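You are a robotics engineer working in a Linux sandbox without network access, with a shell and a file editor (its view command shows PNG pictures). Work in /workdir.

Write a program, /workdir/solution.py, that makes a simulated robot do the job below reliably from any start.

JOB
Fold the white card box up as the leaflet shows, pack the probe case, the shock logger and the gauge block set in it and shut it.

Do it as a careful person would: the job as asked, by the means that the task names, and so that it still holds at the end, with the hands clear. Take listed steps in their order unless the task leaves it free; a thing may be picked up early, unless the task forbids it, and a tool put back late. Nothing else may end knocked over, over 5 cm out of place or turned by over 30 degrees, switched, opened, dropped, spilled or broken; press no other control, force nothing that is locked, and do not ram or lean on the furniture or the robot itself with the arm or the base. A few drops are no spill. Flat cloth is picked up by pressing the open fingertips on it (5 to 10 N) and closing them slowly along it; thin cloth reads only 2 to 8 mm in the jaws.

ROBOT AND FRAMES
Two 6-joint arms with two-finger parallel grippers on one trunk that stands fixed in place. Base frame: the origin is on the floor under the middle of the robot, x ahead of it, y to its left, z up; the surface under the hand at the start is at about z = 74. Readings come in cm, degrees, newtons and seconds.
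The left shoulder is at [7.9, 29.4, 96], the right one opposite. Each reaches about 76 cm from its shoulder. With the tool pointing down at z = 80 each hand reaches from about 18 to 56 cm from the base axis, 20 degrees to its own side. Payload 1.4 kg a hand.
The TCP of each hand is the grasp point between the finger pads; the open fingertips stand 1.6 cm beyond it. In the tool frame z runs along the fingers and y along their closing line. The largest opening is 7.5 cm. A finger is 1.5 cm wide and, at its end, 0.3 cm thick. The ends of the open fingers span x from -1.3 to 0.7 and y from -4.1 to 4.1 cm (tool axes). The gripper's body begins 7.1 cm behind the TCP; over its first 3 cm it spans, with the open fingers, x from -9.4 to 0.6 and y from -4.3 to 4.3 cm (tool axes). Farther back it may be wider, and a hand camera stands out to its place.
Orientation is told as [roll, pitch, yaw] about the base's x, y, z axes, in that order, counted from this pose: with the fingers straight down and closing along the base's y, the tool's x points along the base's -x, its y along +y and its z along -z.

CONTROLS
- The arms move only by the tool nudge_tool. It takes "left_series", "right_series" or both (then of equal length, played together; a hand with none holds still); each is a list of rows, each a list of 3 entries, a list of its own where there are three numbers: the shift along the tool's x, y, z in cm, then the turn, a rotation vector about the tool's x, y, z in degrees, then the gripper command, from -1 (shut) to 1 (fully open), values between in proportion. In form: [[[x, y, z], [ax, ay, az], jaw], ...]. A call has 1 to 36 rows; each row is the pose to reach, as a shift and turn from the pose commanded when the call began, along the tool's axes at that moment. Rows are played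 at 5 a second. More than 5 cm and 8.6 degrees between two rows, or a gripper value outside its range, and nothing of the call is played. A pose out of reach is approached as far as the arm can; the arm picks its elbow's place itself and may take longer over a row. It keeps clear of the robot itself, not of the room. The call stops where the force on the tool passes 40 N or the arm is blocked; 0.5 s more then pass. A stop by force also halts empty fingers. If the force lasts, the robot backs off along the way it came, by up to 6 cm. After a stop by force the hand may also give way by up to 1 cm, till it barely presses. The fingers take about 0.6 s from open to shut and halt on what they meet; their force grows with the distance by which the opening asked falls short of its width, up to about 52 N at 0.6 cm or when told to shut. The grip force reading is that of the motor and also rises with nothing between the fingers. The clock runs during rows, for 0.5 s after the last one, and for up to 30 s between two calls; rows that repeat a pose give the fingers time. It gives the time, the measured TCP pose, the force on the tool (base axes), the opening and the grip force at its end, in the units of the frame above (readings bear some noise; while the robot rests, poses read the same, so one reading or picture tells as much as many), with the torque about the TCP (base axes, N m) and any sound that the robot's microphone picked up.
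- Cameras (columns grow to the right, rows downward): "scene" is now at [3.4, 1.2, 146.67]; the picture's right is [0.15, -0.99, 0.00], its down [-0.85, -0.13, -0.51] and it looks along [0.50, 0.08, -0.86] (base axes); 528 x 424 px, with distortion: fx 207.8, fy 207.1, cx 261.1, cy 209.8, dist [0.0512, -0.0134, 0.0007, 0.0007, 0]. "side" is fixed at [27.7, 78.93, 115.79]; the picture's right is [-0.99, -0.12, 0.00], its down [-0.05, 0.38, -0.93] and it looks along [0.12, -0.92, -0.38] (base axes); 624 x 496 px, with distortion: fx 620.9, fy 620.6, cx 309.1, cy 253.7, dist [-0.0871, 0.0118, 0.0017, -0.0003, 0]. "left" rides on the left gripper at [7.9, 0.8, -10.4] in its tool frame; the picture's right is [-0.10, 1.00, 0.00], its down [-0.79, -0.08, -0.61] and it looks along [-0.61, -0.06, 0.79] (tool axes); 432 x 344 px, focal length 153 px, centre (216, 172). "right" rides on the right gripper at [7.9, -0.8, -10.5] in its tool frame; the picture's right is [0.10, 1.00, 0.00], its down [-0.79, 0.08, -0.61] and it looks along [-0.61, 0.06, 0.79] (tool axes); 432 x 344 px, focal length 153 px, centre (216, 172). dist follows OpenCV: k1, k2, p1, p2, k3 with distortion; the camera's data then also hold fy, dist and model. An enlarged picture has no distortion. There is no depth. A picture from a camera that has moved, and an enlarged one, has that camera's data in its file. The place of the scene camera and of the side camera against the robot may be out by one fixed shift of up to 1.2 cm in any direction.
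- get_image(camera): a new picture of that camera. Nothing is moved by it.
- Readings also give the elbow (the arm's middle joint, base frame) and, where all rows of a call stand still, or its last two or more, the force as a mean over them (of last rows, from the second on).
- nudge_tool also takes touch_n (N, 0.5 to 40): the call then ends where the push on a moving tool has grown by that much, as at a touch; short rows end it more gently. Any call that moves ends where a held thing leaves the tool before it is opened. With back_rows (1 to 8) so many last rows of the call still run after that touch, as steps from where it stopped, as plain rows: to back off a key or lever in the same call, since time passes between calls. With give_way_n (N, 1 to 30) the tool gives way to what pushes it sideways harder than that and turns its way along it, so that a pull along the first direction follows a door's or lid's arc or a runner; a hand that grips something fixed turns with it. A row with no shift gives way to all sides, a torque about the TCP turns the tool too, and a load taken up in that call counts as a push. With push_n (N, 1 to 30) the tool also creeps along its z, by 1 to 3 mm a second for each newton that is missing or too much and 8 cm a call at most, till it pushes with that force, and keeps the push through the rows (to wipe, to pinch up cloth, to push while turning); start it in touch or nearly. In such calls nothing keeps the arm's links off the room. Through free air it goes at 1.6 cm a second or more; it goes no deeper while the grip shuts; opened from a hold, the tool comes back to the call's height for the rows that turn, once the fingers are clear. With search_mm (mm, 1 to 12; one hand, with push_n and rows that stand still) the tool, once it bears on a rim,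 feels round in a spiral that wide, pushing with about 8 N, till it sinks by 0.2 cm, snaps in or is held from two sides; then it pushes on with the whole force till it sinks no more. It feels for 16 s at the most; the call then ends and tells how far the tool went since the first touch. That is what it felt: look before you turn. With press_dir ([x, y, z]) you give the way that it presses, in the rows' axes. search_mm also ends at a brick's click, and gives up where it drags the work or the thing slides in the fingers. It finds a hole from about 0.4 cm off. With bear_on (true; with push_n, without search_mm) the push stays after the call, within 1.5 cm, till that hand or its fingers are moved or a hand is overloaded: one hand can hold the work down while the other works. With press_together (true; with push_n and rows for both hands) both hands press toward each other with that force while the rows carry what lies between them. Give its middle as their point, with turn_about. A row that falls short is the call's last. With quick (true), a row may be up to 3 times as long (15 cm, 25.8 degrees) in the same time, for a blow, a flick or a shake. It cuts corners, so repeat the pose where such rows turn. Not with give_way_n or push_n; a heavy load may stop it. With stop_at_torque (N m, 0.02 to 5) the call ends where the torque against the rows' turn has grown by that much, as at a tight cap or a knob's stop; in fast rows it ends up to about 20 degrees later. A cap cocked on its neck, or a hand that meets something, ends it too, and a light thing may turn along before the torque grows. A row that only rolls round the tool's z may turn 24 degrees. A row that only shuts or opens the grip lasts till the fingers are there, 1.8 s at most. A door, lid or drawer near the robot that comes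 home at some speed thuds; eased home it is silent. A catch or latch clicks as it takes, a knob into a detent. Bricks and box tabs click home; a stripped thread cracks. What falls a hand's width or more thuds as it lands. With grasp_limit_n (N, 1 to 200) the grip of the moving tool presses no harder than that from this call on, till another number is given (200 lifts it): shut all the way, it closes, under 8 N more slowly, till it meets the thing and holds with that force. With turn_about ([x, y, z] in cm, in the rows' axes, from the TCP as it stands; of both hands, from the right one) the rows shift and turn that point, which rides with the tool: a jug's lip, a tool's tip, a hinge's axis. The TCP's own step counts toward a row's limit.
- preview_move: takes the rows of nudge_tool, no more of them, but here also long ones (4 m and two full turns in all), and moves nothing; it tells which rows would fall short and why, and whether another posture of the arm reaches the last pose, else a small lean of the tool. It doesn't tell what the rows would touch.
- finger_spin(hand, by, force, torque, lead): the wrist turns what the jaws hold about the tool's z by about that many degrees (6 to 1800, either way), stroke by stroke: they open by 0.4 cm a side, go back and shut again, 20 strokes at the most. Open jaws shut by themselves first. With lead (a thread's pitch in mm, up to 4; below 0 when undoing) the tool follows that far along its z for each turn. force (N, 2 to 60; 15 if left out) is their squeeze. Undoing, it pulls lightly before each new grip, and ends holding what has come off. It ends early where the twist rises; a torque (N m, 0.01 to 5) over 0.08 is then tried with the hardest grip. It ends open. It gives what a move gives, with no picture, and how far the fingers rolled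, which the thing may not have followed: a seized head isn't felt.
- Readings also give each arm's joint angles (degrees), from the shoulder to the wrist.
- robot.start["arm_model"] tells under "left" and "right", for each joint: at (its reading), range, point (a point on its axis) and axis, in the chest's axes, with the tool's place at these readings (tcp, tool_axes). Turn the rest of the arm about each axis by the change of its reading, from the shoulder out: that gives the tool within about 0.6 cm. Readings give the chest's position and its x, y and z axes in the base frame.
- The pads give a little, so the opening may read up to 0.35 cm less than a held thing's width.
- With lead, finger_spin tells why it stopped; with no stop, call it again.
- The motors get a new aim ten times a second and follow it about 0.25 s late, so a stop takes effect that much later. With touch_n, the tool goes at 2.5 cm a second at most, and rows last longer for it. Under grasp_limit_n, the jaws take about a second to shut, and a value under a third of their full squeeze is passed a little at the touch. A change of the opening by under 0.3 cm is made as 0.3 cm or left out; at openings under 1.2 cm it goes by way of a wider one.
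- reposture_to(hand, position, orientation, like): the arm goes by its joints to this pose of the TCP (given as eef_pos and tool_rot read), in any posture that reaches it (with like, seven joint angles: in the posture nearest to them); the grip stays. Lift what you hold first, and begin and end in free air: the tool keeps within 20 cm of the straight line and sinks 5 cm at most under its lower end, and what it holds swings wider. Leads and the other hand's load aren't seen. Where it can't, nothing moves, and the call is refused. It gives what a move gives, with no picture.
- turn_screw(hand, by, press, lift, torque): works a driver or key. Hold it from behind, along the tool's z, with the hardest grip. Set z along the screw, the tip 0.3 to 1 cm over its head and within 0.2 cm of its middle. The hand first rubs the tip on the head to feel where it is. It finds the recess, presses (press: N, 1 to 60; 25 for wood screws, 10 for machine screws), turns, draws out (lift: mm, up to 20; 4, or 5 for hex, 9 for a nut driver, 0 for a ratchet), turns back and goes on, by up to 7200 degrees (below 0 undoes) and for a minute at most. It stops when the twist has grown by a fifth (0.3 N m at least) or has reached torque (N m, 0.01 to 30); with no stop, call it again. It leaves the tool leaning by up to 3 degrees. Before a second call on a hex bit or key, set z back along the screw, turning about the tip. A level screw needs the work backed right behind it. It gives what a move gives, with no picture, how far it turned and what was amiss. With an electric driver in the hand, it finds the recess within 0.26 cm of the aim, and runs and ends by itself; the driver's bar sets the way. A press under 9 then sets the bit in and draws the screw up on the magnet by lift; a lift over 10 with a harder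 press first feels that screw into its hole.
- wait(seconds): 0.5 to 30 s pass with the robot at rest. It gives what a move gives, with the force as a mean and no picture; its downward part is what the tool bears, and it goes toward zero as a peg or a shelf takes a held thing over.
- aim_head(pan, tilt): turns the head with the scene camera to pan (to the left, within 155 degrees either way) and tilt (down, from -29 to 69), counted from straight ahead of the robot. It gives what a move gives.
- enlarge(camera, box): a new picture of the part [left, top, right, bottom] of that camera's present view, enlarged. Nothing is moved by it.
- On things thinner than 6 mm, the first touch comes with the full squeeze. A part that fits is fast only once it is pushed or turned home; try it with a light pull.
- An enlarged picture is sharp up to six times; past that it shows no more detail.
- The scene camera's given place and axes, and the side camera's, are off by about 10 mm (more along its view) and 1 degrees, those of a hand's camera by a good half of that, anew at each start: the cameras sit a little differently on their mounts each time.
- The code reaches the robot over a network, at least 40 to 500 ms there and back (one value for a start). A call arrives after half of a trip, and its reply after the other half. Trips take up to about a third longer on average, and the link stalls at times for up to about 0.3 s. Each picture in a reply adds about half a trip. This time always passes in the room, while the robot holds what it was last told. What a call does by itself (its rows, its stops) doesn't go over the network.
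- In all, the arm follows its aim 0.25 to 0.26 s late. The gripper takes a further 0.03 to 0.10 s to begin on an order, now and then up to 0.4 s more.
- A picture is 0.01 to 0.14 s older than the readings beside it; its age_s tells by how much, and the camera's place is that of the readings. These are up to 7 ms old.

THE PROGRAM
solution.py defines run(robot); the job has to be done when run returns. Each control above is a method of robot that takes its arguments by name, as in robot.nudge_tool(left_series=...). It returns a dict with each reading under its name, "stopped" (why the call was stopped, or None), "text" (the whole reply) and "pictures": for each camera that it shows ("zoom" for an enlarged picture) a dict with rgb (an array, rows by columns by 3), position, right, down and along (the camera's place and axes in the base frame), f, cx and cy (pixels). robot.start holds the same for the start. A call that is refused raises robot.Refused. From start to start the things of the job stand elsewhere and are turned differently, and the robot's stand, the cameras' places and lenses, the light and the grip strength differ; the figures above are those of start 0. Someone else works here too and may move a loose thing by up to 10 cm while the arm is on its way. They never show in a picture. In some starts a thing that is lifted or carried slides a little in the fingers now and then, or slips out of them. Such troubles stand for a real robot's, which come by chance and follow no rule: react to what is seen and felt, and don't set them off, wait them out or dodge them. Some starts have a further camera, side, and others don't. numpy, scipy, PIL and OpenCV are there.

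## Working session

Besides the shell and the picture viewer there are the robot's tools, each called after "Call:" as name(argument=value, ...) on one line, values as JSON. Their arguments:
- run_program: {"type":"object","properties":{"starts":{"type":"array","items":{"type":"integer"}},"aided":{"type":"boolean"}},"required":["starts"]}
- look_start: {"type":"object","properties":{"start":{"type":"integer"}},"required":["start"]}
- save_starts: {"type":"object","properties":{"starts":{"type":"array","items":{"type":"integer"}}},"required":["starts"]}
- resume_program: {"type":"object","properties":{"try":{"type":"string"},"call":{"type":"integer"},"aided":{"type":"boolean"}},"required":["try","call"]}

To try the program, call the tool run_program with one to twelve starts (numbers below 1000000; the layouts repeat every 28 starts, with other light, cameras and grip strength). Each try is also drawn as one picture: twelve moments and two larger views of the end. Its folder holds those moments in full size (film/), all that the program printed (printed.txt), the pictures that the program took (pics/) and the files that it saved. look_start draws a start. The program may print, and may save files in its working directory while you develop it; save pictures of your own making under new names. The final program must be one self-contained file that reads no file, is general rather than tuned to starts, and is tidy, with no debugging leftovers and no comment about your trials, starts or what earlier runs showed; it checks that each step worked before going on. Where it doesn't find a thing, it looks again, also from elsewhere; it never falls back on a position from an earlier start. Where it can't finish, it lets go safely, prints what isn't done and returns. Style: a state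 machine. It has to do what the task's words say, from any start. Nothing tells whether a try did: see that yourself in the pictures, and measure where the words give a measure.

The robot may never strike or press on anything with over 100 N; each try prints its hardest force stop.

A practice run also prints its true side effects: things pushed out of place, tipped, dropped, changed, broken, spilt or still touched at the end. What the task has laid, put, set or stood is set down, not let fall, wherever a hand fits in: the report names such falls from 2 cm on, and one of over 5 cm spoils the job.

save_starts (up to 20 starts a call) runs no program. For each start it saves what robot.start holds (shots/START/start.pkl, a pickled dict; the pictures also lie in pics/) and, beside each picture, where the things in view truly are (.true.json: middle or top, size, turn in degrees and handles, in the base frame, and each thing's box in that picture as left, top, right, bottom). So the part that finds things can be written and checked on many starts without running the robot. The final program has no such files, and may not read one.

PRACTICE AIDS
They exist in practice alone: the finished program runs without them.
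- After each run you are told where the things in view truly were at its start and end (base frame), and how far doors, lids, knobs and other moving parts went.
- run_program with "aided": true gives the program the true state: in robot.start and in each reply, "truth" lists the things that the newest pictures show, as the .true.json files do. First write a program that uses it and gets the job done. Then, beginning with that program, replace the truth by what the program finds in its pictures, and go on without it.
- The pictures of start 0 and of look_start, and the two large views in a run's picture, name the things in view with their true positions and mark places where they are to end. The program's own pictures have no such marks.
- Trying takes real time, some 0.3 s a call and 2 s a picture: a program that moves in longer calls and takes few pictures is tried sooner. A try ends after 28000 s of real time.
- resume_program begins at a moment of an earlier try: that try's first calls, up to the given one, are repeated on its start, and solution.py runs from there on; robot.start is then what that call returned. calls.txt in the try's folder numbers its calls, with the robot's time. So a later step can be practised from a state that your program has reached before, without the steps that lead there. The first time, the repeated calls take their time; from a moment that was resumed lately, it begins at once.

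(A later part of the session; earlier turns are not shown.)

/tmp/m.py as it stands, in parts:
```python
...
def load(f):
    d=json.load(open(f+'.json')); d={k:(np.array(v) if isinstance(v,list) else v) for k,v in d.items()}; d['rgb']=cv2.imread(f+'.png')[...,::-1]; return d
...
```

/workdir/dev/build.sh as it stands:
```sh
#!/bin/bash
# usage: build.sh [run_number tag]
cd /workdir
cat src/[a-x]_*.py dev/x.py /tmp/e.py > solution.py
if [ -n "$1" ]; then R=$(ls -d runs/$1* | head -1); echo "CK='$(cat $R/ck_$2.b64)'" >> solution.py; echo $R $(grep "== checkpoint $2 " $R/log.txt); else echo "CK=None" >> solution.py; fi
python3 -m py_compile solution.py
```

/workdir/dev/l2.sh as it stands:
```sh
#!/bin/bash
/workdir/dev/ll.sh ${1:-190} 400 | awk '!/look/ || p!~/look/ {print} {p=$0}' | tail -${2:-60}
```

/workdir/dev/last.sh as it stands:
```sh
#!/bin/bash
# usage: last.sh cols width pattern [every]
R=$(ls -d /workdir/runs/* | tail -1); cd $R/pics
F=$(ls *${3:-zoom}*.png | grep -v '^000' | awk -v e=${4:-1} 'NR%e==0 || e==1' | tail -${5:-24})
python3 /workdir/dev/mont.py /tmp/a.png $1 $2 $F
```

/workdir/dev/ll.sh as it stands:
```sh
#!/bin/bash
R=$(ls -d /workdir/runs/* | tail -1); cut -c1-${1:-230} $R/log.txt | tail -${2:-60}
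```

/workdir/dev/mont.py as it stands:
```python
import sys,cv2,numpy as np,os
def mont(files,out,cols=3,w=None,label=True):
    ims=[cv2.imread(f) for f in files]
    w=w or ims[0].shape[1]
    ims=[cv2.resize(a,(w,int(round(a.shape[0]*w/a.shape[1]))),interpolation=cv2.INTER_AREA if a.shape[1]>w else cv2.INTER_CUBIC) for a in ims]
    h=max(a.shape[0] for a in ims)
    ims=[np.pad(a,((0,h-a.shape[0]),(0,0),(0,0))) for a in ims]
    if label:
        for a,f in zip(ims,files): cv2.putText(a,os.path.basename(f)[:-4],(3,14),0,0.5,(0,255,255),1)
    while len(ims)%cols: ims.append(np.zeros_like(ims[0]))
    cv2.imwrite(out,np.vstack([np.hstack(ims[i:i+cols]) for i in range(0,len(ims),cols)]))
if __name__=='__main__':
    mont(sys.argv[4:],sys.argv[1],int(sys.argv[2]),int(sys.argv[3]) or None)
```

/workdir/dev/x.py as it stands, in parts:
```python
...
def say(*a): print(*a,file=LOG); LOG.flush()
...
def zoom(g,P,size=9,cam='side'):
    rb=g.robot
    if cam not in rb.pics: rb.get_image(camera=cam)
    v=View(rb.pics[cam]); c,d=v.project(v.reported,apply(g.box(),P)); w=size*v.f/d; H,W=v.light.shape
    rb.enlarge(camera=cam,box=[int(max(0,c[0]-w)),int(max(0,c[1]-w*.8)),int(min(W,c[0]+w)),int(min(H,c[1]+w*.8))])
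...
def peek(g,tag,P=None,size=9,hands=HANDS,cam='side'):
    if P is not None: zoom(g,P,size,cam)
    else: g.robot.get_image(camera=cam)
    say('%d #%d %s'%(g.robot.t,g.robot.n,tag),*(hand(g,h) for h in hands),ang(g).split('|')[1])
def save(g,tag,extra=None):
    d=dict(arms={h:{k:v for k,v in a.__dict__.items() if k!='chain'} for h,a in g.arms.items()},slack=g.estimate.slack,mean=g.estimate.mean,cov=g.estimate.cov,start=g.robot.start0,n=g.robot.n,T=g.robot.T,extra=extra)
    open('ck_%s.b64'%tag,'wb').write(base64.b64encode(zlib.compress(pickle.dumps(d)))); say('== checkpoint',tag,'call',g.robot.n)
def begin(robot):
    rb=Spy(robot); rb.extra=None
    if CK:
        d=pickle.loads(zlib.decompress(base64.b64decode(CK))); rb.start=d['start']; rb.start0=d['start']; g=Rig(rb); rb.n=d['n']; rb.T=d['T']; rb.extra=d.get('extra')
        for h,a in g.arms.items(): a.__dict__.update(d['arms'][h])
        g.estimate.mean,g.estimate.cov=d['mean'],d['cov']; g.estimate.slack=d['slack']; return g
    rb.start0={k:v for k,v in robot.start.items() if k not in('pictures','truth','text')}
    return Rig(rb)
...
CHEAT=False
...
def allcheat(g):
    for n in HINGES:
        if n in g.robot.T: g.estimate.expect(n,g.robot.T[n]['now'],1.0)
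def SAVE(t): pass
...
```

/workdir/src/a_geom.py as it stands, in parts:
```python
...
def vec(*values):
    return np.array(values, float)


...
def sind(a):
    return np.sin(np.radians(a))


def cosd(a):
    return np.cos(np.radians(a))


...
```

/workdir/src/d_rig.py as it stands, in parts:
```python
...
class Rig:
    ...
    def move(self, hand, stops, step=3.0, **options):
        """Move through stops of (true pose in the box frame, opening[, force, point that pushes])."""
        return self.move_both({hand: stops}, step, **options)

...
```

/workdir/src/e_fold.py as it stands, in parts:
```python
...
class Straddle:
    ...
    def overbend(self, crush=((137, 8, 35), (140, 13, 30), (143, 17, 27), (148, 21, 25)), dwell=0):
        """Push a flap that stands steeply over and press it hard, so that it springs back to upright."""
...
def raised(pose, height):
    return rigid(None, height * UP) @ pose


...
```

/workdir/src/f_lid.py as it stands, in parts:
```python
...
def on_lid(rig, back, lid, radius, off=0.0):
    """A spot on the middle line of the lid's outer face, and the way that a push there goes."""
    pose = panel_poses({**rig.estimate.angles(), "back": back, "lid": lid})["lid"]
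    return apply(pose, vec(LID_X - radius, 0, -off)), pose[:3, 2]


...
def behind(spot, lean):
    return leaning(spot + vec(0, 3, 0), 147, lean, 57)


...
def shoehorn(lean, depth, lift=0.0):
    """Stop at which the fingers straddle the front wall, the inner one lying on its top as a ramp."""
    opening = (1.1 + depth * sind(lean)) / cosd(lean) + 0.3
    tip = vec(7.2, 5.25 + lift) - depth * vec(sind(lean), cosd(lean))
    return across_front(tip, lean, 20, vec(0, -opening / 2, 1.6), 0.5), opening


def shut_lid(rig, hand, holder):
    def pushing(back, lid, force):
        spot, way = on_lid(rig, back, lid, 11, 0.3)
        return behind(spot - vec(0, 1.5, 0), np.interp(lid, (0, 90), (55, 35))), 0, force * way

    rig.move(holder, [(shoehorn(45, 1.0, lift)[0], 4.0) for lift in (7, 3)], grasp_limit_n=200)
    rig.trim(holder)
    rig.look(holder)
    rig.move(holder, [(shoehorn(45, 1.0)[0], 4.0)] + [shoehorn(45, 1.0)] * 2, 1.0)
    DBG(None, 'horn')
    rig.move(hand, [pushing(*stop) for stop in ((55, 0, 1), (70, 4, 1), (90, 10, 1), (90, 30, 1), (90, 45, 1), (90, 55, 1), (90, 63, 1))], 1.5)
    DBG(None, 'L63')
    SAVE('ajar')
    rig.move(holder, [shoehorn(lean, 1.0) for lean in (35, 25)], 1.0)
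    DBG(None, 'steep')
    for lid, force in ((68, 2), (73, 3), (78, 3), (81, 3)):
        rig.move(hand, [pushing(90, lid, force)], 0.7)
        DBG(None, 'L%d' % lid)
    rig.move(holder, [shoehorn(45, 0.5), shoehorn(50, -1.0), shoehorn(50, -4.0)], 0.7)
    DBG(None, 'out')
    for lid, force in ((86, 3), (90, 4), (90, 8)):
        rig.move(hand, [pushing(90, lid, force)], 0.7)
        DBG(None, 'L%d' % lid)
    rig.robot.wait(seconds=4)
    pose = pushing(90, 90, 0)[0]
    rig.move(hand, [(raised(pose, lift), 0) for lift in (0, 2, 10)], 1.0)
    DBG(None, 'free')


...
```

```bash
cd /workdir; dev/l2.sh 250 70 | sed 's/F=8. T=8. I=9.//; s/s+=.*w+/w+/; s/s-=.*w-/w-/'; dev/last.sh 5 380 zoom 1 15
```

```text
953 #488 look l m0.57/66 box 39.7 -10.4 y96 t0 (+0.5 +0.0 +0)|  fl=73 w+=68 w-=78?
   >> the left forearm leant on something, up to 6 N
   >> the left forearm leant on something, up to 6 N
   >> the left forearm leant on something, up to 5 N
== checkpoint backup call 535
real 193.01015663146973
1082 #539 look l m0.54/68 box 39.8 -10.5 y95 t0 (-0.4 -0.0 +1)|  B=43(8) fl=69(72) w+=90 w-=97
== checkpoint packed call 553
real 261.37523651123047
1128 #555 look l m0.26/57 box 38.6 -10.6 y96 t0 (+0.8 +0.1 +0)|  B=41 fl=69 w+=90 w-=97
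1132 #558 horn l tips [9.  0.5 2.8] [7.  0.5 4.9] w2.9 g1 F[0 0 0] r tips [-21.5   1.5  10.8] [-21.5   1.5  10.8] w0.0 g38 F[0 0 0]   B=42 fl=69 w+=90 w-=97
1138 #560 L63 l tips [8.7 0.5 2.8] [6.7 0.4 4.8] w2.9 g0 F[-1  0  0] r tips [ 1.6  0.9 10.6] [ 1.6  0.9 10.6] w0.0 g38 F[-1  2  2]   B=90(41) L=61(0) fl=69 w+=90 w-=97
== checkpoint ajar call 560
1140 #562 steep l tips [8.8 0.7 3.6] [7.1 0.6 4.4] w1.9 g0 F[1 1 0] r tips [ 1.5  1.  11. ] [ 1.5  1.  11. ] w0.0 g39 F[-3  1  4]  F=90 T=85 I=95 B=90(41) L=58(0) fl=90(69) w+=90 w-=97
1142 #564 L68 l tips [8.7 0.7 3.6] [7.  0.6 4.4] w1.9 g0 F[2 0 0] r tips [2.  1.  9.9] [2.  1.  9.9] w0.0 g38 F[-2  4  3]  F=90 T=85 I=95 B=90(41) L=64(0) fl=97(69) w+=90 w-=97
1144 #566 L73 l tips [8.8 0.7 3.6] [7.  0.6 4.4] w1.9 g0 F[1 1 0] r tips [2.3 1.1 9. ] [2.3 1.1 9. ] w0.0 g38 F[-1  0  4]  F=90 T=85 I=95 B=90(41) L=70(0) fl=100(69) w+=90 w-=97
1145 #568 L78 l tips [8.7 0.7 3.6] [7.  0.6 4.4] w1.9 g0 F[2 0 0] r tips [2.5 1.1 8.1] [2.5 1.1 8.1] w0.0 g38 F[-2 -1  3]  F=90 T=85 I=95 B=90(41) L=74(0) fl=105(69) w+=90 w-=97
1147 #570 L81 l tips [8.7 0.7 3.5] [7.  0.6 4.4] w1.9 g0 F[1 1 0] r tips [2.6 1.1 7.5] [2.6 1.1 7.5] w0.0 g38 F[-1  0  4]  F=90 T=85 I=95 B=90(41) L=78(0) fl=108(69) w+=90 w-=97
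1151 #572 out l tips [9.  0.3 4.4] [8.1 0.2 5.3] w1.3 g52 F[ -7  -4 -11] r tips [1.9 0.2 8.7] [1.9 0.2 8.7] w0.0 g38 F[4 2 5]   B=87(41) L=91(0) fl=102(69) w+=90 w-=96
1153 #574 L86 l tips [9.1 0.4 4.4] [8.1 0.3 5.2] w1.3 g52 F[-4 -1 -7] r tips [ 2.1 -0.   8.6] [ 2.1 -0.   8.6] w0.0 g38 F[1 2 8]   B=87(41) L=91(0) fl=102(69) w+=90 w-=96
1155 #576 L90 l tips [9.1 0.4 4.3] [8.1 0.3 5.2] w1.3 g52 F[-5 -1 -8] r tips [ 2.3 -0.4  8.4] [ 2.3 -0.4  8.4] w0.0 g38 F[2 2 9]   B=87(41) L=91(0) fl=102(69) w+=89 w-=96
1157 #578 L90 l tips [9.  0.4 4.2] [8.1 0.3 5.1] w1.3 g52 F[-4 -2 -8] r tips [ 2.2 -0.4  8.2] [ 2.2 -0.4  8.2] w0.0 g38 F[ 2  2 12]   B=87(41) L=91(0) fl=102(69) w+=89 w-=96
1166 #581 free l tips [9.1 0.5 4.7] [8.3 0.4 5.5] w1.1 g42 F[-1 -1 -5] r tips [ 0.5 -0.1 15.3] [ 0.5 -0.1 15.3] w0.0 g38 F[ 0  1 -1]   B=87(41) L=92(0) fl=97(69) w+=88 w-=95?
1178 #583 later l tips [9.2 1.  4.7] [8.5 0.9 5.5] w1.1 g42 F[-1 -1 -5] r tips [ 0.6  0.4 15.3] [ 0.6  0.4 15.3] w0.0 g38 F[ 0  1 -1]   B=87(41) L=92(0) fl=97(69) w+=88 w-=95?
real 353.1210358142853
```

View /tmp/a.png

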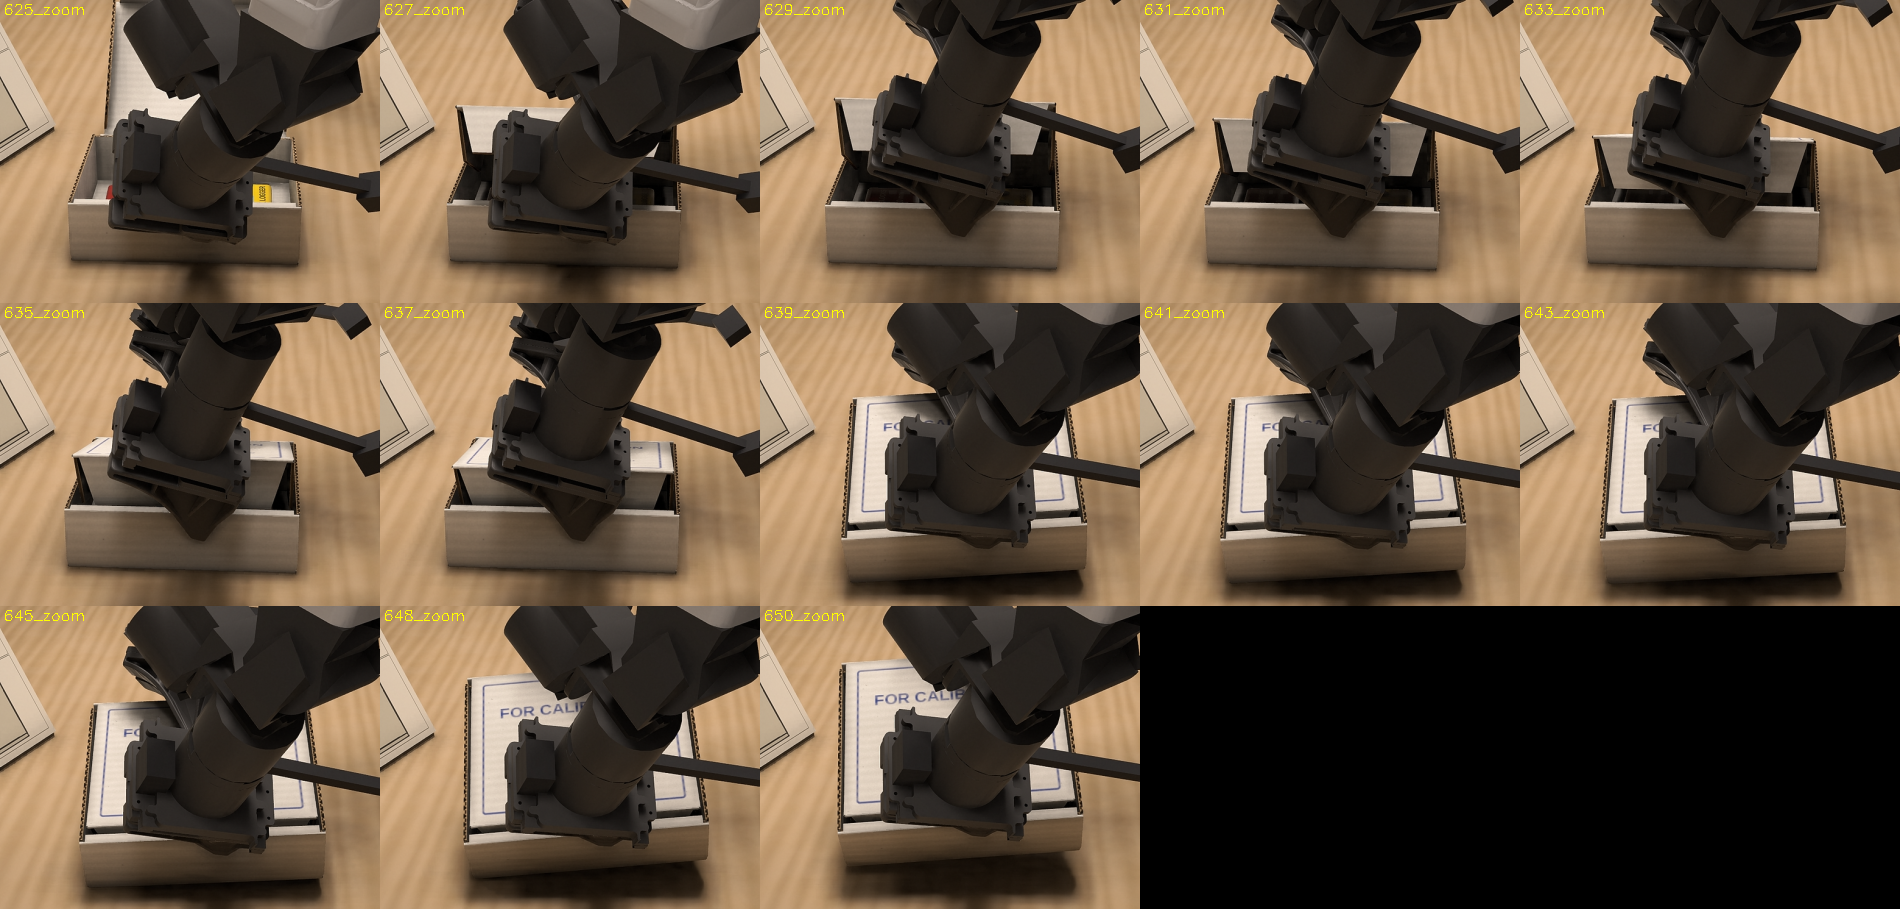

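```bash
cd /workdir
python3 - <<'E'
s=open('src/f_lid.py').read()
s=s.replace("opening = (1.1 + depth * sind(lean)) / cosd(lean) + 0.3","opening = (1.1 + sind(lean)) / cosd(lean) + 0.3")
s=s.replace("[shoehorn(45, 0.5), shoehorn(50, -1.0), shoehorn(50, -4.0)], 0.7)","[(shoehorn(lean, depth)[0], 3.0) for lean, depth in ((25, 1.0), (35, 0.3), (40, -1.0), (45, -5.0))], 0.7)")
open('src/f_lid.py','w').write(s)
E
cat > /tmp/e.py <<'E'
def run(robot):
    global DBG,CHEAT,SAVE
    import time; t0=time.time()
    g=rig=begin(robot); rb=g.robot; CHEAT=True; allcheat(g); SAVE=lambda t,x=None: save(g,t,x)
    DBG=lambda s,t: peek(g,t,vec(0,0,7),16)
    hand,holder='right','left'
    def pushing(back, lid, force):
        spot, way = on_lid(rig, back, lid, 11, 0.3)
        return behind(spot - vec(0, 1.5, 0), np.interp(lid, (0, 90), (55, 35))), 0, force * way
    rig.move(holder, [shoehorn(lean, 1.0) for lean in (35, 25)], 1.0)
    rig.move(hand, [pushing(90, lid, force) for lid, force in ((68, 2), (73, 3), (78, 3), (81, 3))], 0.7)
    DBG(None, 'L81')
    rig.move(holder, [(shoehorn(lean, depth)[0], 3.0) for lean, depth in ((25, 1.0), (35, 0.3), (40, -1.0), (45, -5.0))], 0.7)
    DBG(None, 'out')
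    rig.move(hand, [pushing(90, lid, force) for lid, force in ((86, 3), (90, 4), (90, 8))], 0.7)
    DBG(None, 'down')
    rig.robot.wait(seconds=2)
    pose = pushing(90, 90, 0)[0]
    rig.move(hand, [(raised(pose, lift), 0) for lift in (0, 2, 10)], 1.0)
    DBG(None, 'free')
    for k in range(3): rb.wait(seconds=10); DBG(0,'later'); say(rb.T['lid']['now'],rb.T['back']['now'])
    say('real',time.time()-t0)
E
dev/build.sh 079 ajar; grep -n -B2 -A2 "leant" runs/079_start0/calls.txt | head -20; sed -n '486,512p' runs/079_start0/calls.txt | cut -c1-150
```

```text
runs/079_start0 == checkpoint ajar call 560
486 949.3 s get_image
487 953.9 s nudge_tool
488 954.2 s get_image
489 958.3 s nudge_tool
490 961.6 s nudge_tool
491 961.9 s get_image
492 963.5 s nudge_tool
493 963.8 s get_image
494 967.9 s nudge_tool
495 969.5 s nudge_tool
496 971.3 s nudge_tool
497 978.1 s wait
498 981.8 s nudge_tool
499 982.8 s nudge_tool
500 983.1 s get_image
501 985.2 s nudge_tool
502 985.6 s get_image
503 987.3 s nudge_tool
504 987.6 s get_image
505 991.7 s nudge_tool
506 994.0 s nudge_tool
507 996.0 s nudge_tool
508 1002.8 s wait
509 1007.2 s nudge_tool
510 1008.2 s nudge_tool
511 1008.5 s get_image
512 1012.1 s nudge_tool
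```

Call:
resume_program(try="079_start0", call=560, aided=true)

```text
start 0: the program ran to its end; ended at 1192 s after 17 calls; force stops 0; side effects: none; picture: runs/080_start0/film.png
truly, at the start (base frame, cm): white card box middle [39.1, -13.5, 74.1], turned 180.0 degrees; probe case middle [40.9, 23.1, 75.4], turned -91.0 degrees; white card box inside top [39.1, -13.7, 74.3], turned 180.0 degrees; shock logger middle [33.2, 22.9, 75.4], turned -84.0 degrees; gauge block set middle [48.6, 23.4, 75.3], turned -86.0 degrees; white card box right front ear middle [27.6, -2.6, 74.1], turned to -0.0 degrees (shut 90.0, open 0.0); white card box right side middle [27.5, -13.4, 74.1], turned to 0.0 degrees (shut 90.0, open 0.0); white card box front wall middle [39.2, -2.9, 74.1], turned to -0.0 degrees (shut 90.0, open 0.0); white card box wall top middle [39.2, -0.1, 74.1], turned to -0.0 degrees (shut 90.0, open 0.0); goods tray middle [40.9, 23.1, 74.5], turned -88.0 degrees; white card box inner wall middle [39.2, 2.7, 74.1], turned to 0.0 degrees (shut 90.0, open 0.0); white card box right back ear middle [27.4, -24.0, 74.1], turned to 0.0 degrees (shut 90.0, open 0.0); white card box back wall middle [39.0, -24.1, 74.1], turned to -0.0 degrees (shut 90.0, open 0.0); white card box left front ear middle [50.8, -2.8, 74.1], turned to -0.0 degrees (shut 90.0, open 0.0); white card box left side middle [50.7, -13.6, 74.1], turned to 0.0 degrees (shut 90.0, open 0.0); white card box right lid wing middle [28.3, -34.4, 74.1], turned to 0.0 degrees (shut 90.0, open 0.0)
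truly, at the end (base frame, cm): white card box middle [39.1, -10.5, 74.1], turned -177.0 degrees; probe case middle [39.0, -10.8, 75.3], turned -87.0 degrees; white card box inside top [39.2, -10.7, 74.3], turned -177.0 degrees; shock logger middle [34.0, -10.4, 75.3], turned -86.0 degrees; gauge block set middle [44.2, -9.4, 75.2], turned -84.0 degrees; white card box wall top middle [38.7, -2.7, 79.1], turned to 84.8 degrees (shut 90.0, open 0.0); white card box front wall middle [38.7, -2.3, 76.6], turned to 89.4 degrees (shut 90.0, open 0.0); white card box inner wall middle [38.7, -3.0, 76.7], turned to 94.3 degrees (shut 90.0, open 0.0); white card box lid flap middle [38.7, -3.5, 76.4], turned to 85.1 degrees (shut 90.0, open 0.0); white card box lid middle [39.2, -11.2, 78.7], turned to 94.7 degrees (shut 90.0, open 0.0); white card box right side middle [30.0, -11.1, 76.6], turned to 89.7 degrees (shut 90.0, open 0.0); white card box right lid wing middle [30.5, -11.5, 76.8], turned to 89.9 degrees (shut 90.0, open 0.0); white card box back wall middle [39.7, -18.8, 76.6], turned to 87.6 degrees (shut 90.0, open 0.0); white card box right back ear middle [33.2, -18.7, 76.6], turned to 89.4 degrees (shut 90.0, open 0.0); white card box left lid wing middle [47.6, -10.5, 76.9], turned to 96.5 degrees (shut 90.0, open 0.0); white card box left side middle [48.3, -9.9, 76.6], turned to 89.7 degrees (shut 90.0, open 0.0)
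truly, parts that move: white card box right front ear turns from 90 (shut) to 0 (open) degrees: -0 at the start, -0 to -0 on the way, -0 at the end; white card box right side turns from 90 (shut) to 0 (open) degrees: 0 at the start, 0 to 89.7 on the way, 89.7 at the end; white card box front wall turns from 90 (shut) to 0 (open) degrees: -0 at the start, -0 to 90.4 on the way, 89.4 at the end; white card box wall top turns from 90 (shut) to 0 (open) degrees: -0 at the start, -0 to 85.4 on the way, 84.8 at the end; white card box inner wall turns from 90 (shut) to 0 (open) degrees: 0 at the start, 0 to 95.6 on the way, 94.3 at the end; white card box right back ear turns from 90 (shut) to 0 (open) degrees: 0 at the start, 0 to 90.1 on the way, 89.4 at the end; white card box back wall turns from 90 (shut) to 0 (open) degrees: -0 at the start, -0.5 to 90.5 on the way, 87.6 at the end; white card box left front ear turns from 90 (shut) to 0 (open) degrees: -0 at the start, -0 to -0 on the way, -0 at the end
```

```bash
cd /workdir; dev/l2.sh 250 70 | sed 's/F=8. T=8. I=9.//; s/s+=.*w+/w+/; s/s-=.*w-/w-/'; dev/last.sh 4 380 zoom 1 15
```

```text
1142 #564 L81 l tips [8.8 0.8 3.4] [7.  0.7 4.3] w2.0 g0 F[1 0 1] r tips [2.6 1.2 7.5] [2.6 1.2 7.5] w0.0 g38 F[-3  1  3]  F=90 T=85 I=94 B=90 L=78(61) fl=108(69) w+=90 w-=97
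1147 #566 out l tips [12.6  1.1  6.4] [10.4  1.   8.5] w3.0 g0 F[-1 -2  0] r tips [2.3 1.1 7.4] [2.3 1.1 7.4] w0.0 g38 F[-1  0  1]   B=86(90) L=82(61) fl=92(69) w+=90 w-=97
1150 #568 down l tips [12.6  1.1  6.4] [10.4  1.   8.5] w3.0 g0 F[ 0 -1  0] r tips [2.2 1.6 4.8] [2.2 1.6 4.8] w0.0 g38 F[ 0 -3  3]   B=88 L=95(61) fl=85(69) w+=90 w-=96
1157 #571 free l tips [12.6  1.   6.4] [10.4  0.9  8.5] w3.0 g0 F[-1 -1  0] r tips [ 2.5  1.3 15.2] [ 2.5  1.3 15.2] w0.0 g38 F[-1  0 -3]   B=88 L=95(61) fl=85(69) w+=90 w-=96
1169 #573 later l tips [12.6  1.   6.4] [10.4  0.9  8.5] w3.0 g0 F[-1 -1  0] r tips [ 2.5  1.3 15.2] [ 2.5  1.3 15.2] w0.0 g38 F[-1  0 -3]   B=88 L=95(61) fl=85(69) w+=90 w-=96
94.7 87.6
1180 #575 later l tips [12.6  1.   6.4] [10.4  0.9  8.5] w3.0 g0 F[-1 -1  0] r tips [ 2.5  1.3 15.2] [ 2.5  1.3 15.2] w0.0 g38 F[-1  0 -3]   B=88 L=95(61) fl=85(69) w+=90 w-=96
94.7 87.6
1191 #577 later l tips [12.6  1.   6.4] [10.4  0.9  8.5] w3.0 g0 F[-1 -1  0] r tips [ 2.5  1.3 15.2] [ 2.5  1.3 15.2] w0.0 g38 F[-1  0 -3]   B=88 L=95(61) fl=85(69) w+=90 w-=96
94.7 87.6
real 55.37629961967468
```

View /tmp/a.png

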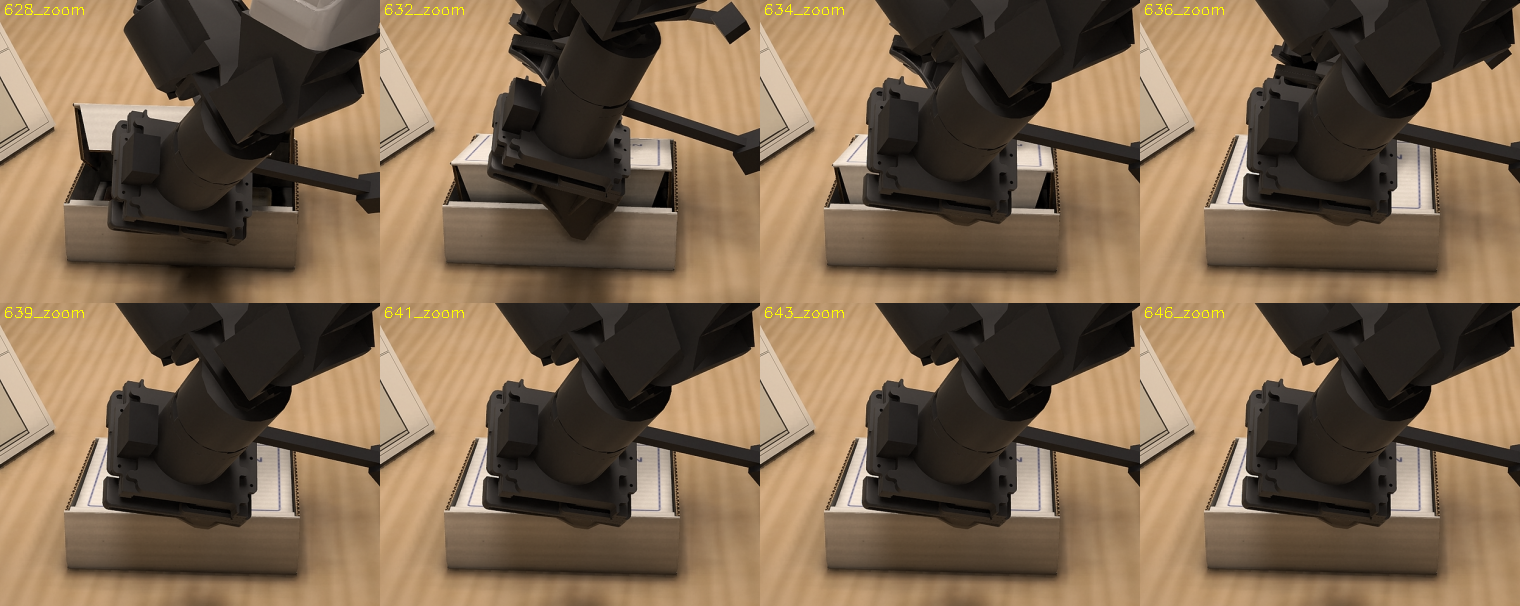

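```bash
cd /workdir
cp -r src src_080; python3 - <<'E'
import json,glob
for n in range(28):
    T={}
    for f in glob.glob('shots/%d/pics/*.true.json'%n):
        d=json.load(open(f))
        for t in (d if isinstance(d,list) else d['things']): T[t['name']]=t
    if n==0: print(T['leaflet'] if 'leaflet' in T else '', T['goods tray'])
    def s(k): 
        t=T.get(k); return '(%5.1f %5.1f %4d)'%(*t['centre'][:2],t['yaw']%360) if t else '-'
    print(n,'box',s('white card box'),'tray',s('goods tray'),'leaf',s('leaflet'),'probe',s('probe case'),'log',s('shock logger'),'gau',s('gauge block set'),[k for k in T if not k.startswith('white') and k not in('goods tray','leaflet','probe case','shock logger','gauge block set')])
E
python3 dev/mont.py /tmp/a.png 6 330 $(for n in $(seq 0 27); do ls shots/$n/pics/*scene.png; done)
```

```text
 {'name': 'goods tray', 'centre': [40.9, 23.1, 74.5], 'size': [17.0, 25.0, 1.0], 'yaw': -88.0, 'tilt': 0, 'foot_top_z': [74.0, 75.0], 'box': [187, 70, 272, 175]}
0 box ( 39.1 -13.5  180) tray ( 40.9  23.1  272) leaf - probe ( 40.9  23.1  269) log ( 33.2  22.9  276) gau ( 48.6  23.4  274) []
1 box ( 37.6 -16.6  185) tray - leaf - probe ( 47.9  18.3   76) log ( 55.5  16.9   83) gau ( 40.4  19.8   81) []
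2 box ( 42.7 -17.7  163) tray ( 36.5  15.1   72) leaf - probe ( 36.5  15.1   69) log ( 43.8  12.6   76) gau ( 29.2  17.5   74) []
3 box ( 41.3 -16.2  191) tray ( 37.7  18.4   70) leaf - probe ( 37.7  18.4   67) log ( 44.9  15.7   74) gau ( 30.5  21.1   72) []
4 box ( 32.8  -4.0  159) tray ( 41.6  24.8   82) leaf - probe ( 41.6  24.8   79) log ( 49.2  23.6   86) gau ( 34.0  25.9   84) []
5 box ( 44.9 -15.8  158) tray ( 44.0  16.9  277) leaf - probe ( 44.0  16.9  274) log ( 36.3  16.0  281) gau ( 51.6  17.9  279) []
6 box ( 34.4 -15.3  184) tray - leaf - probe ( 45.5  13.0  268) log ( 37.8  12.8  275) gau ( 53.2  13.1  273) []
7 box ( 46.7  -5.0  195) tray ( 43.4  26.8  277) leaf - probe ( 43.4  26.8  274) log ( 35.8  25.8  281) gau ( 51.1  27.8  279) []
8 box ( 50.6 -22.5  169) tray - leaf - probe ( 48.4   9.7   98) log ( 55.9  11.2  105) gau ( 40.8   8.3  103) []
9 box ( 41.5 -11.7  163) tray ( 36.8  23.8  284) leaf - probe ( 36.8  23.8  281) log ( 29.3  21.9  288) gau ( 44.2  25.7  286) []
10 box ( 41.6 -13.3  193) tray ( 42.3  24.2  270) leaf - probe ( 42.3  24.2  267) log ( 34.6  24.2  274) gau ( 50.0  24.2  272) []
11 box ( 36.8 -19.6  190) tray - leaf - probe ( 46.9  12.1   95) log ( 54.6  13.1  102) gau ( 39.3  11.0  100) []
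12 box ( 39.9  -6.8  165) tray - leaf - probe ( 47.3  26.3  174) log ( 47.7  34.0  181) gau ( 47.0  18.6  179) []
13 box ( 40.3 -15.3  191) tray ( 37.5  17.8  265) leaf - probe ( 37.5  17.8  262) log ( 29.8  18.5  269) gau ( 45.1  17.2  267) []
14 box ( 38.5 -20.0  195) tray - leaf - probe ( 46.0  12.6   82) log ( 53.6  11.9   89) gau ( 38.3  13.3   87) []
15 box ( 42.9 -13.9  169) tray ( 54.1  21.4   87) leaf - probe ( 54.1  21.4   84) log ( 61.8  21.0   91) gau ( 46.4  21.8   89) []
16 box ( 32.5 -22.8  186) tray ( 31.3  12.7  266) leaf - probe ( 31.3  12.7  263) log ( 23.6  13.2  270) gau ( 39.0  12.2  268) []
17 box ( 43.5 -19.4  169) tray ( 40.0  10.8  279) leaf - probe ( 40.0  10.8  276) log ( 32.4   9.6  283) gau ( 47.6  12.0  281) []
18 box ( 41.5 -14.2  210) tray - leaf - probe ( 47.4  23.0  260) log ( 39.8  23.9  267) gau ( 55.1  22.0  265) []
19 box ( 34.5 -22.2  198) tray ( 36.3  11.8   97) leaf - probe ( 36.3  11.8   94) log ( 43.9  12.8  101) gau ( 28.7  10.9   99) []
20 box ( 40.9 -15.5  190) tray ( 40.7  18.8  274) leaf - probe ( 40.7  18.8  271) log ( 33.0  18.3  278) gau ( 48.4  19.4  276) []
21 box ( 37.4 -18.6  149) tray ( 34.2  13.3  279) leaf - probe ( 34.2  13.3  276) log ( 26.6  12.2  283) gau ( 41.8  14.5  281) []
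22 box ( 38.8 -15.6  148) tray ( 39.3  13.1   99) leaf - probe ( 39.3  13.1   96) log ( 47.0  14.3  103) gau ( 31.7  11.9  101) []
23 box ( 46.5 -13.2  150) tray - leaf - probe ( 46.3  16.3  106) log ( 53.5  18.8  113) gau ( 39.0  13.7  111) []
24 box ( 35.8 -12.7  156) tray ( 34.5  20.5  283) leaf - probe ( 34.5  20.5  280) log ( 27.0  18.8  287) gau ( 42.0  22.3  285) []
25 box ( 43.3  -5.2  161) tray ( 39.4  27.9  245) leaf - probe ( 39.4  27.9  242) log ( 32.4  31.1  249) gau ( 46.4  24.6  247) []
26 box ( 48.6  -9.6  193) tray ( 45.9  22.5  185) leaf - probe ( 45.9  22.5  182) log ( 45.3  30.2  189) gau ( 46.6  14.8  187) []
27 box ( 37.6 -15.8  142) tray - leaf - probe ( 49.1  17.9  359) log ( 49.3  10.2    6) gau ( 48.9  25.6    4) []
```

View /tmp/a.png

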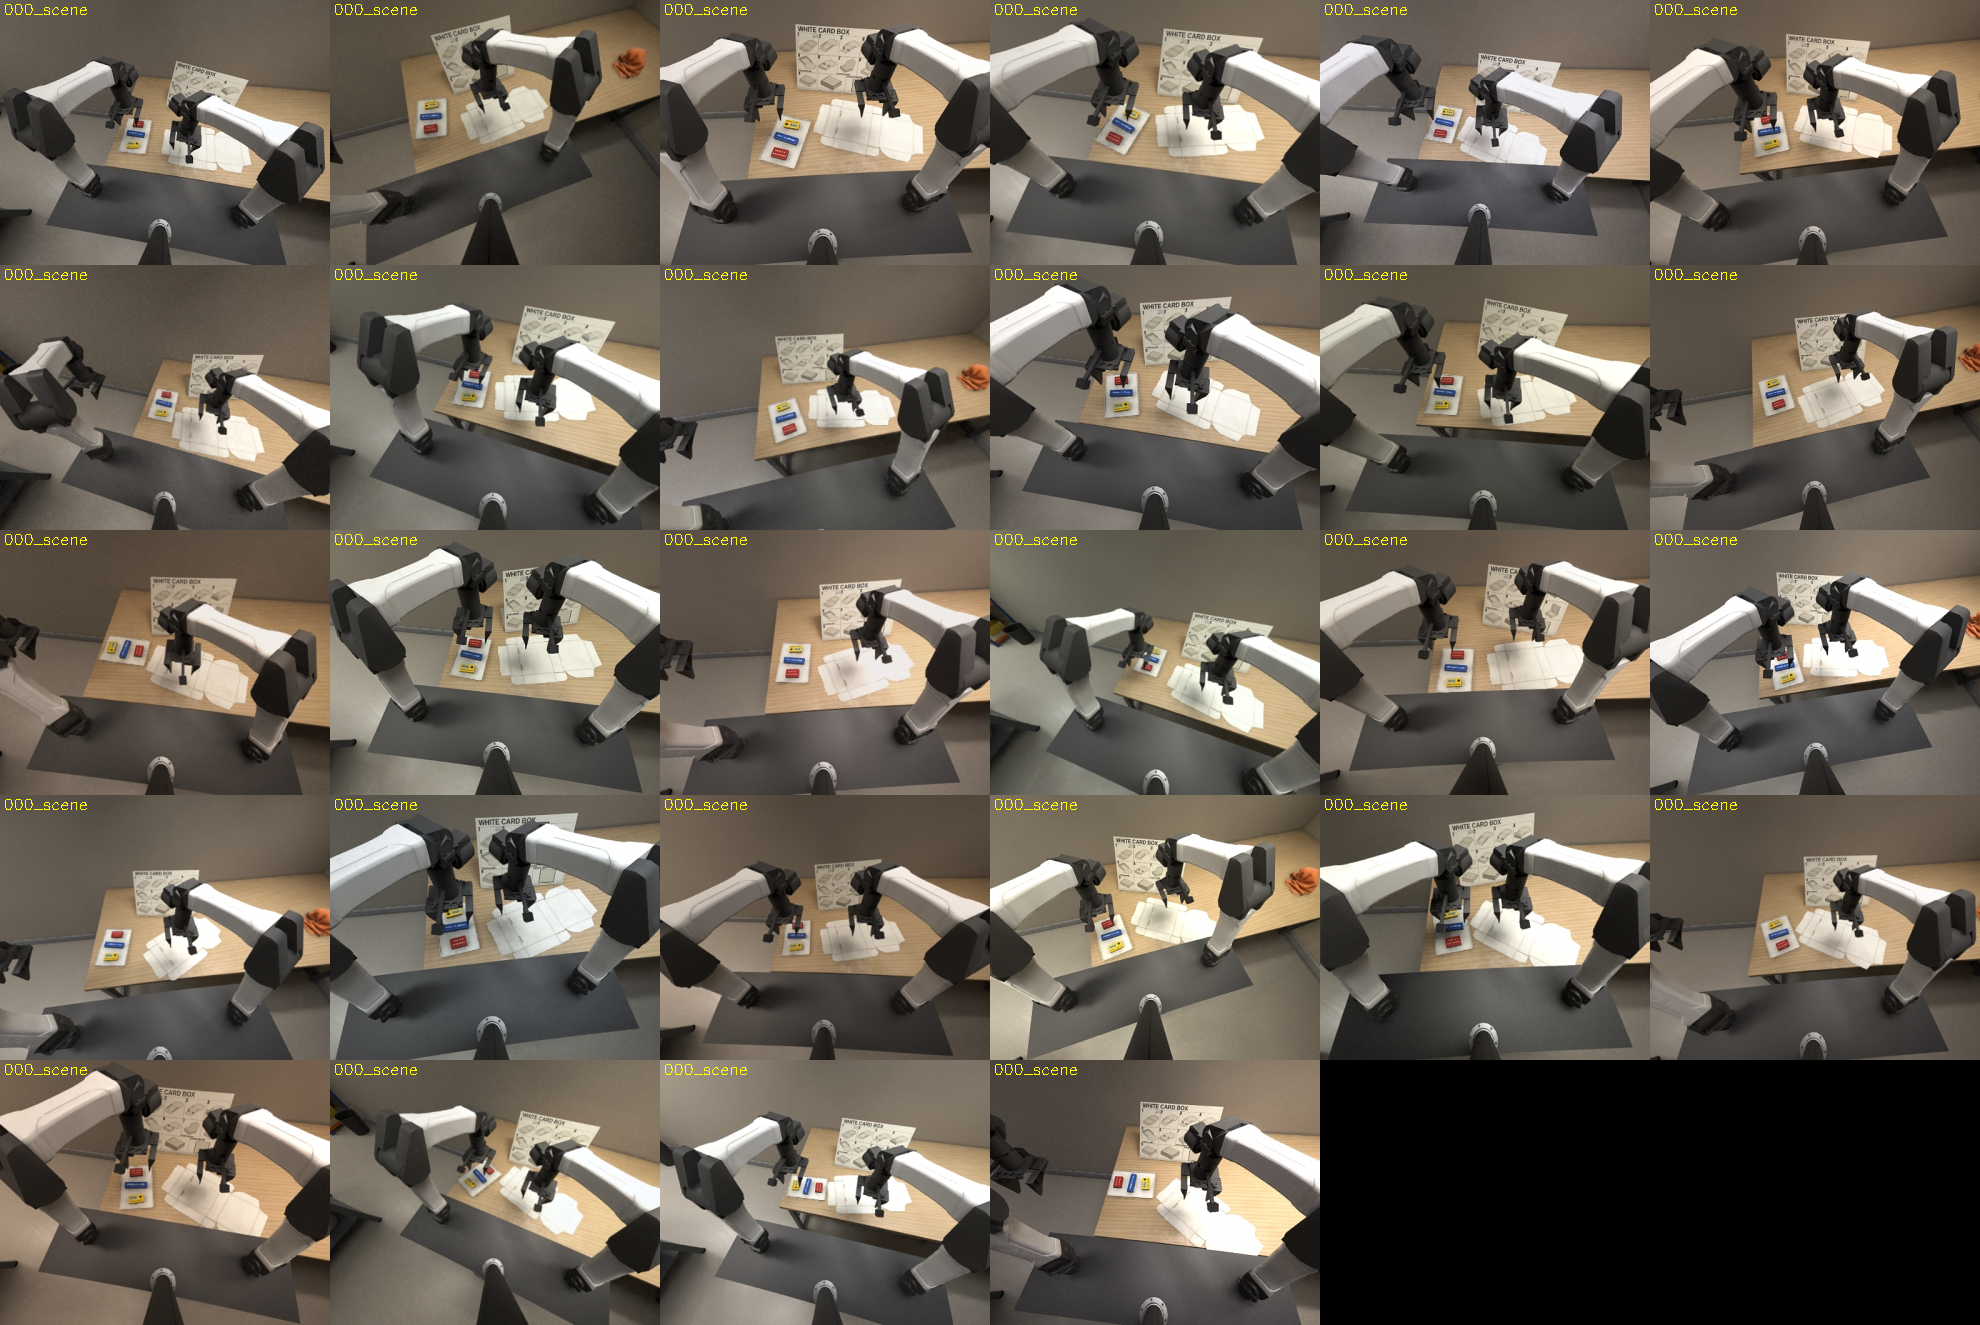

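```bash
cd /workdir; python3 - <<'E'
import pickle,numpy as np
np.set_printoptions(precision=0,suppress=True,linewidth=200)
for n in range(28):
    s=pickle.load(open('shots/%d/start.pkl'%n,'rb'))
    p=s['pictures']['scene']
    print(n,*[np.array(s[k]) for k in ('left_eef_pos','left_tool_rot','left_joint angles','right_eef_pos','right_tool_rot')],np.array(s['chest position']),s['head pan, tilt'],np.array(p['position']),round(p['f']),list(s['pictures'])[3:])
print({k:v for k,v in p.items() if k!='rgb'})
E
grep -h -o "{[^{]*leaflet[^}]*}" -r runs/07*/pics/*.json shots/*/pics/*.json 2>/dev/null | head -3; python3 -c "
import json,glob;from PIL import Image
f=sorted(glob.glob('/workdir/runs/080_start0/pics/*zoom.json'))[0];print(open(f).read()[:600]);print(Image.open(f[:-4]+'png').size)"
```

```text
0 [34. 21. 99.] [0. 0. 0.] [16. 14.  0. 88. 79. 90. 16.] [27. -6. 95.] [-0.  0.  0.] [ 0.  0. 96.] [8.6, 59.5] [  3.   1. 147.] 208 ['side']
1 [26. 47. 98.] [ 1. -0.  0.] [-34.   5.   0. 101.  74.  90. -34.] [ 31. -12.  95.] [0. 0. 0.] [ 0.  0. 96.] [-18.9, 68.0] [  2.  -2. 146.] 216 ['side']
2 [36. 17. 95.] [-0. -0. -0.] [21. 21.  0. 86. 73. 90. 21.] [ 34. -20.  97.] [-0. -0.  0.] [-0. -0. 96.] [-2.9, 62.9] [  3.  -0. 146.] 271 ['side']
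3 [29. 16. 99.] [0. 0. 0.] [27.  9.  0. 93. 79. 90. 27.] [ 31. -13.  95.] [ 0.  0. -0.] [-0. -0. 96.] [7.3, 64.1] [  3.   1. 146.] 261 ['side']
4 [ 30.  25. 100.] [-0.  0.  0.] [10.  5.  0. 95. 80. 90. 10.] [27. -3. 95.] [-0. -0.  0.] [-0. -0. 96.] [2.7, 65.2] [  3.   0. 146.] 202 ['side']
5 [ 31.  13. 101.] [-0.  0. -0.] [30. 14.  0. 81. 85. 90. 30.] [ 32. -10.  95.] [-0.  0.  0.] [-0. -0. 96.] [-6.4, 61.1] [  3.  -1. 146.] 250 ['side']
6 [27. 46. 99.] [1. 0. 0.] [-32.   5.   0.  96.  78.  91. -32.] [ 31. -13.  95.] [0. 0. 0.] [-0. -0. 96.] [14.5, 55.6] [  4.   2. 147.] 194 ['side']
7 [34. 21. 95.] [-0. -0.  0.] [16. 13.  0. 96. 70. 90. 16.] [27. -4. 95.] [0. 0. 0.] [-0. -0. 96.] [16.8, 60.3] [  3.   2. 147.] 240 ['side']
8 [28. 44. 95.] [0. 0. 0.] [-27.   6.   0. 105.  69.  90. -27.] [ 35. -18.  95.] [ 0.  0. -0.] [ 0. -0. 96.] [-11.0, 51.6] [  4.  -2. 148.] 232 ['side']
9 [ 28.  19. 102.] [ 0. -0.  0.] [23.  3.  0. 92. 85. 90. 23.] [ 27.  -5. 100.] [-0.  0.  0.] [-0. -0. 96.] [8.1, 63.4] [  3.   1. 146.] 243 ['side']
10 [ 32.  23. 100.] [ 0.  0. -0.] [13. 10.  0. 91. 80. 90. 13.] [27. -5. 95.] [-0. -0.  0.] [-0. -0. 96.] [4.4, 61.3] [  3.   1. 146.] 234 ['side']
11 [28. 44. 99.] [ 1. -0.  0.] [-29.   5.   0.  97.  78.  90. -29.] [ 36. -24.  95.] [ 0.  0. -0.] [ 0.  0. 96.] [-11.5, 63.2] [  3.  -2. 146.] 219 ['side']
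12 [27. 58. 95.] [1. 0. 0.] [-47.  23.   0.  82.  74.  90. -47.] [27. -3. 95.] [ 1. -0.  0.] [-0. -0. 96.] [5.9, 62.0] [  3.   1. 146.] 242 ['side']
13 [ 31.  12. 100.] [-0.  0. -0.] [32. 17.  0. 80. 83. 90. 31.] [ 32. -11.  99.] [0. 0. 0.] [-0. -0. 96.] [6.5, 63.6] [  3.   1. 146.] 238 ['side']
14 [ 28.  44. 102.] [1. 0. 0.] [-28.   5.   0.  91.  84.  91. -28.] [ 34. -20.  95.] [ 0. -0. -0.] [-0. -0. 96.] [-4.1, 61.1] [  3.  -1. 146.] 239 ['side']
15 [33. 21. 95.] [ 0. -0.  0.] [16. 13.  0. 97. 71. 90. 16.] [ 31. -13.  95.] [ 0. -0. -0.] [-0. -0. 96.] [17.8, 54.1] [  4.   3. 147.] 199 ['side']
16 [30. 15. 98.] [ 0. -0.  0.] [28. 11.  0. 93. 76. 90. 29.] [ 35. -18.  95.] [ 0.  0. -0.] [ 0.  0. 96.] [-1.9, 63.9] [  3.  -0. 146.] 239 ['side']
17 [ 26.   8. 101.] [-1. -0. -0.] [41. 12.  0. 84. 84. 90. 41.] [ 30. -14. 101.] [0. 0. 0.] [-0. -0. 96.] [-9.2, 60.5] [  3.  -1. 147.] 219 ['side']
18 [25. 49. 98.] [1. 0. 0.] [-38.   5.   0. 100.  75.  90. -38.] [ 31. -12.  99.] [-0.  0.  0.] [-0.  0. 96.] [-7.7, 52.4] [  4.  -1. 148.] 217 ['side']
19 [ 26.   7. 100.] [-0.  0. -0.] [43. 14.  0. 85. 80. 90. 43.] [ 31. -12.  95.] [-0.  0.  0.] [-0.  0. 96.] [-6.4, 65.5] [  2.  -1. 146.] 269 ['side']
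20 [ 29.  16. 101.] [ 0. -0. -0.] [27.  9.  0. 89. 82. 90. 27.] [ 30. -14. 100.] [ 0.  0. -0.] [ 0.  0. 96.] [1.4, 58.3] [  4.   0. 147.] 198 ['side']
21 [31. 11. 95.] [-0. -0. -0.] [32. 17.  0. 91. 71. 90. 32.] [ 34. -21.  95.] [ 0. -0. -0.] [-0.  0. 96.] [-14.1, 65.3] [  2.  -2. 146.] 204 ['side']
22 [32.  9. 95.] [-0.  0. -0.] [34. 21.  0. 86. 73. 90. 34.] [ 31. -11.  95.] [0. 0. 0.] [-0.  0. 96.] [-3.5, 61.5] [  3.  -0. 146.] 257 ['side']
23 [32. 53. 95.] [1. 0. 0.] [-37.  24.   0.  81.  74.  91. -37.] [ 35. -17.  95.] [ 0.  1. -0.] [-0. -0. 96.] [-4.3, 56.9] [  4.  -1. 147.] 227 ['side']
24 [ 30.  14. 102.] [-0.  0.  0.] [28. 12.  0. 83. 86. 90. 28.] [ 31. -12.  95.] [ 0. -0.  0.] [ 0. -0. 96.] [9.4, 66.1] [  2.   1. 146.] 240 ['side']
25 [31. 24. 95.] [-0.  0.  0.] [ 11.   7.   0. 103.  70.  90.  11.] [27. -4. 95.] [0. 0. 0.] [ 0. -0. 96.] [23.6, 64.5] [  2.   3. 146.] 202 ['side']
26 [ 32.  23. 100.] [0. 0. 0.] [13.  9.  0. 91. 80. 90. 13.] [ 31. -12.  95.] [-0. -0.  0.] [ 0. -0. 96.] [12.8, 60.7] [  3.   2. 147.] 209 ['side']
27 [ 26.  47. 101.] [1. 0. 0.] [-35.   5.   0.  92.  82.  91. -35.] [ 31. -12.  99.] [-0.  1.  0.] [-0.  0. 96.] [5.7, 59.1] [  4.   1. 147.] 244 ['side']
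{'position': array([  4.,   1., 147.]), 'right': array([ 0., -1.,  0.]), 'down': array([-1., -0., -1.]), 'along': array([ 1.,  0., -1.]), 'f': 243.7, 'cx': 261.1, 'cy': 209.8, 'fy': 243.0, 'dist': array([ 0., -0.,  0.,  0.,  0.]), 'model': 'radial', 'age_s': 0.088}
{"position": [27.7, 78.93, 115.79], "right": [-0.9922, -0.1246, 0.0], "down": [-0.0471, 0.3753, -0.9257], "along": [0.1154, -0.9185, -0.3783], "f": 1859.7, "cx": 322.8, "cy": 288.4, "age_s": 0.121}
(624, 497)
```

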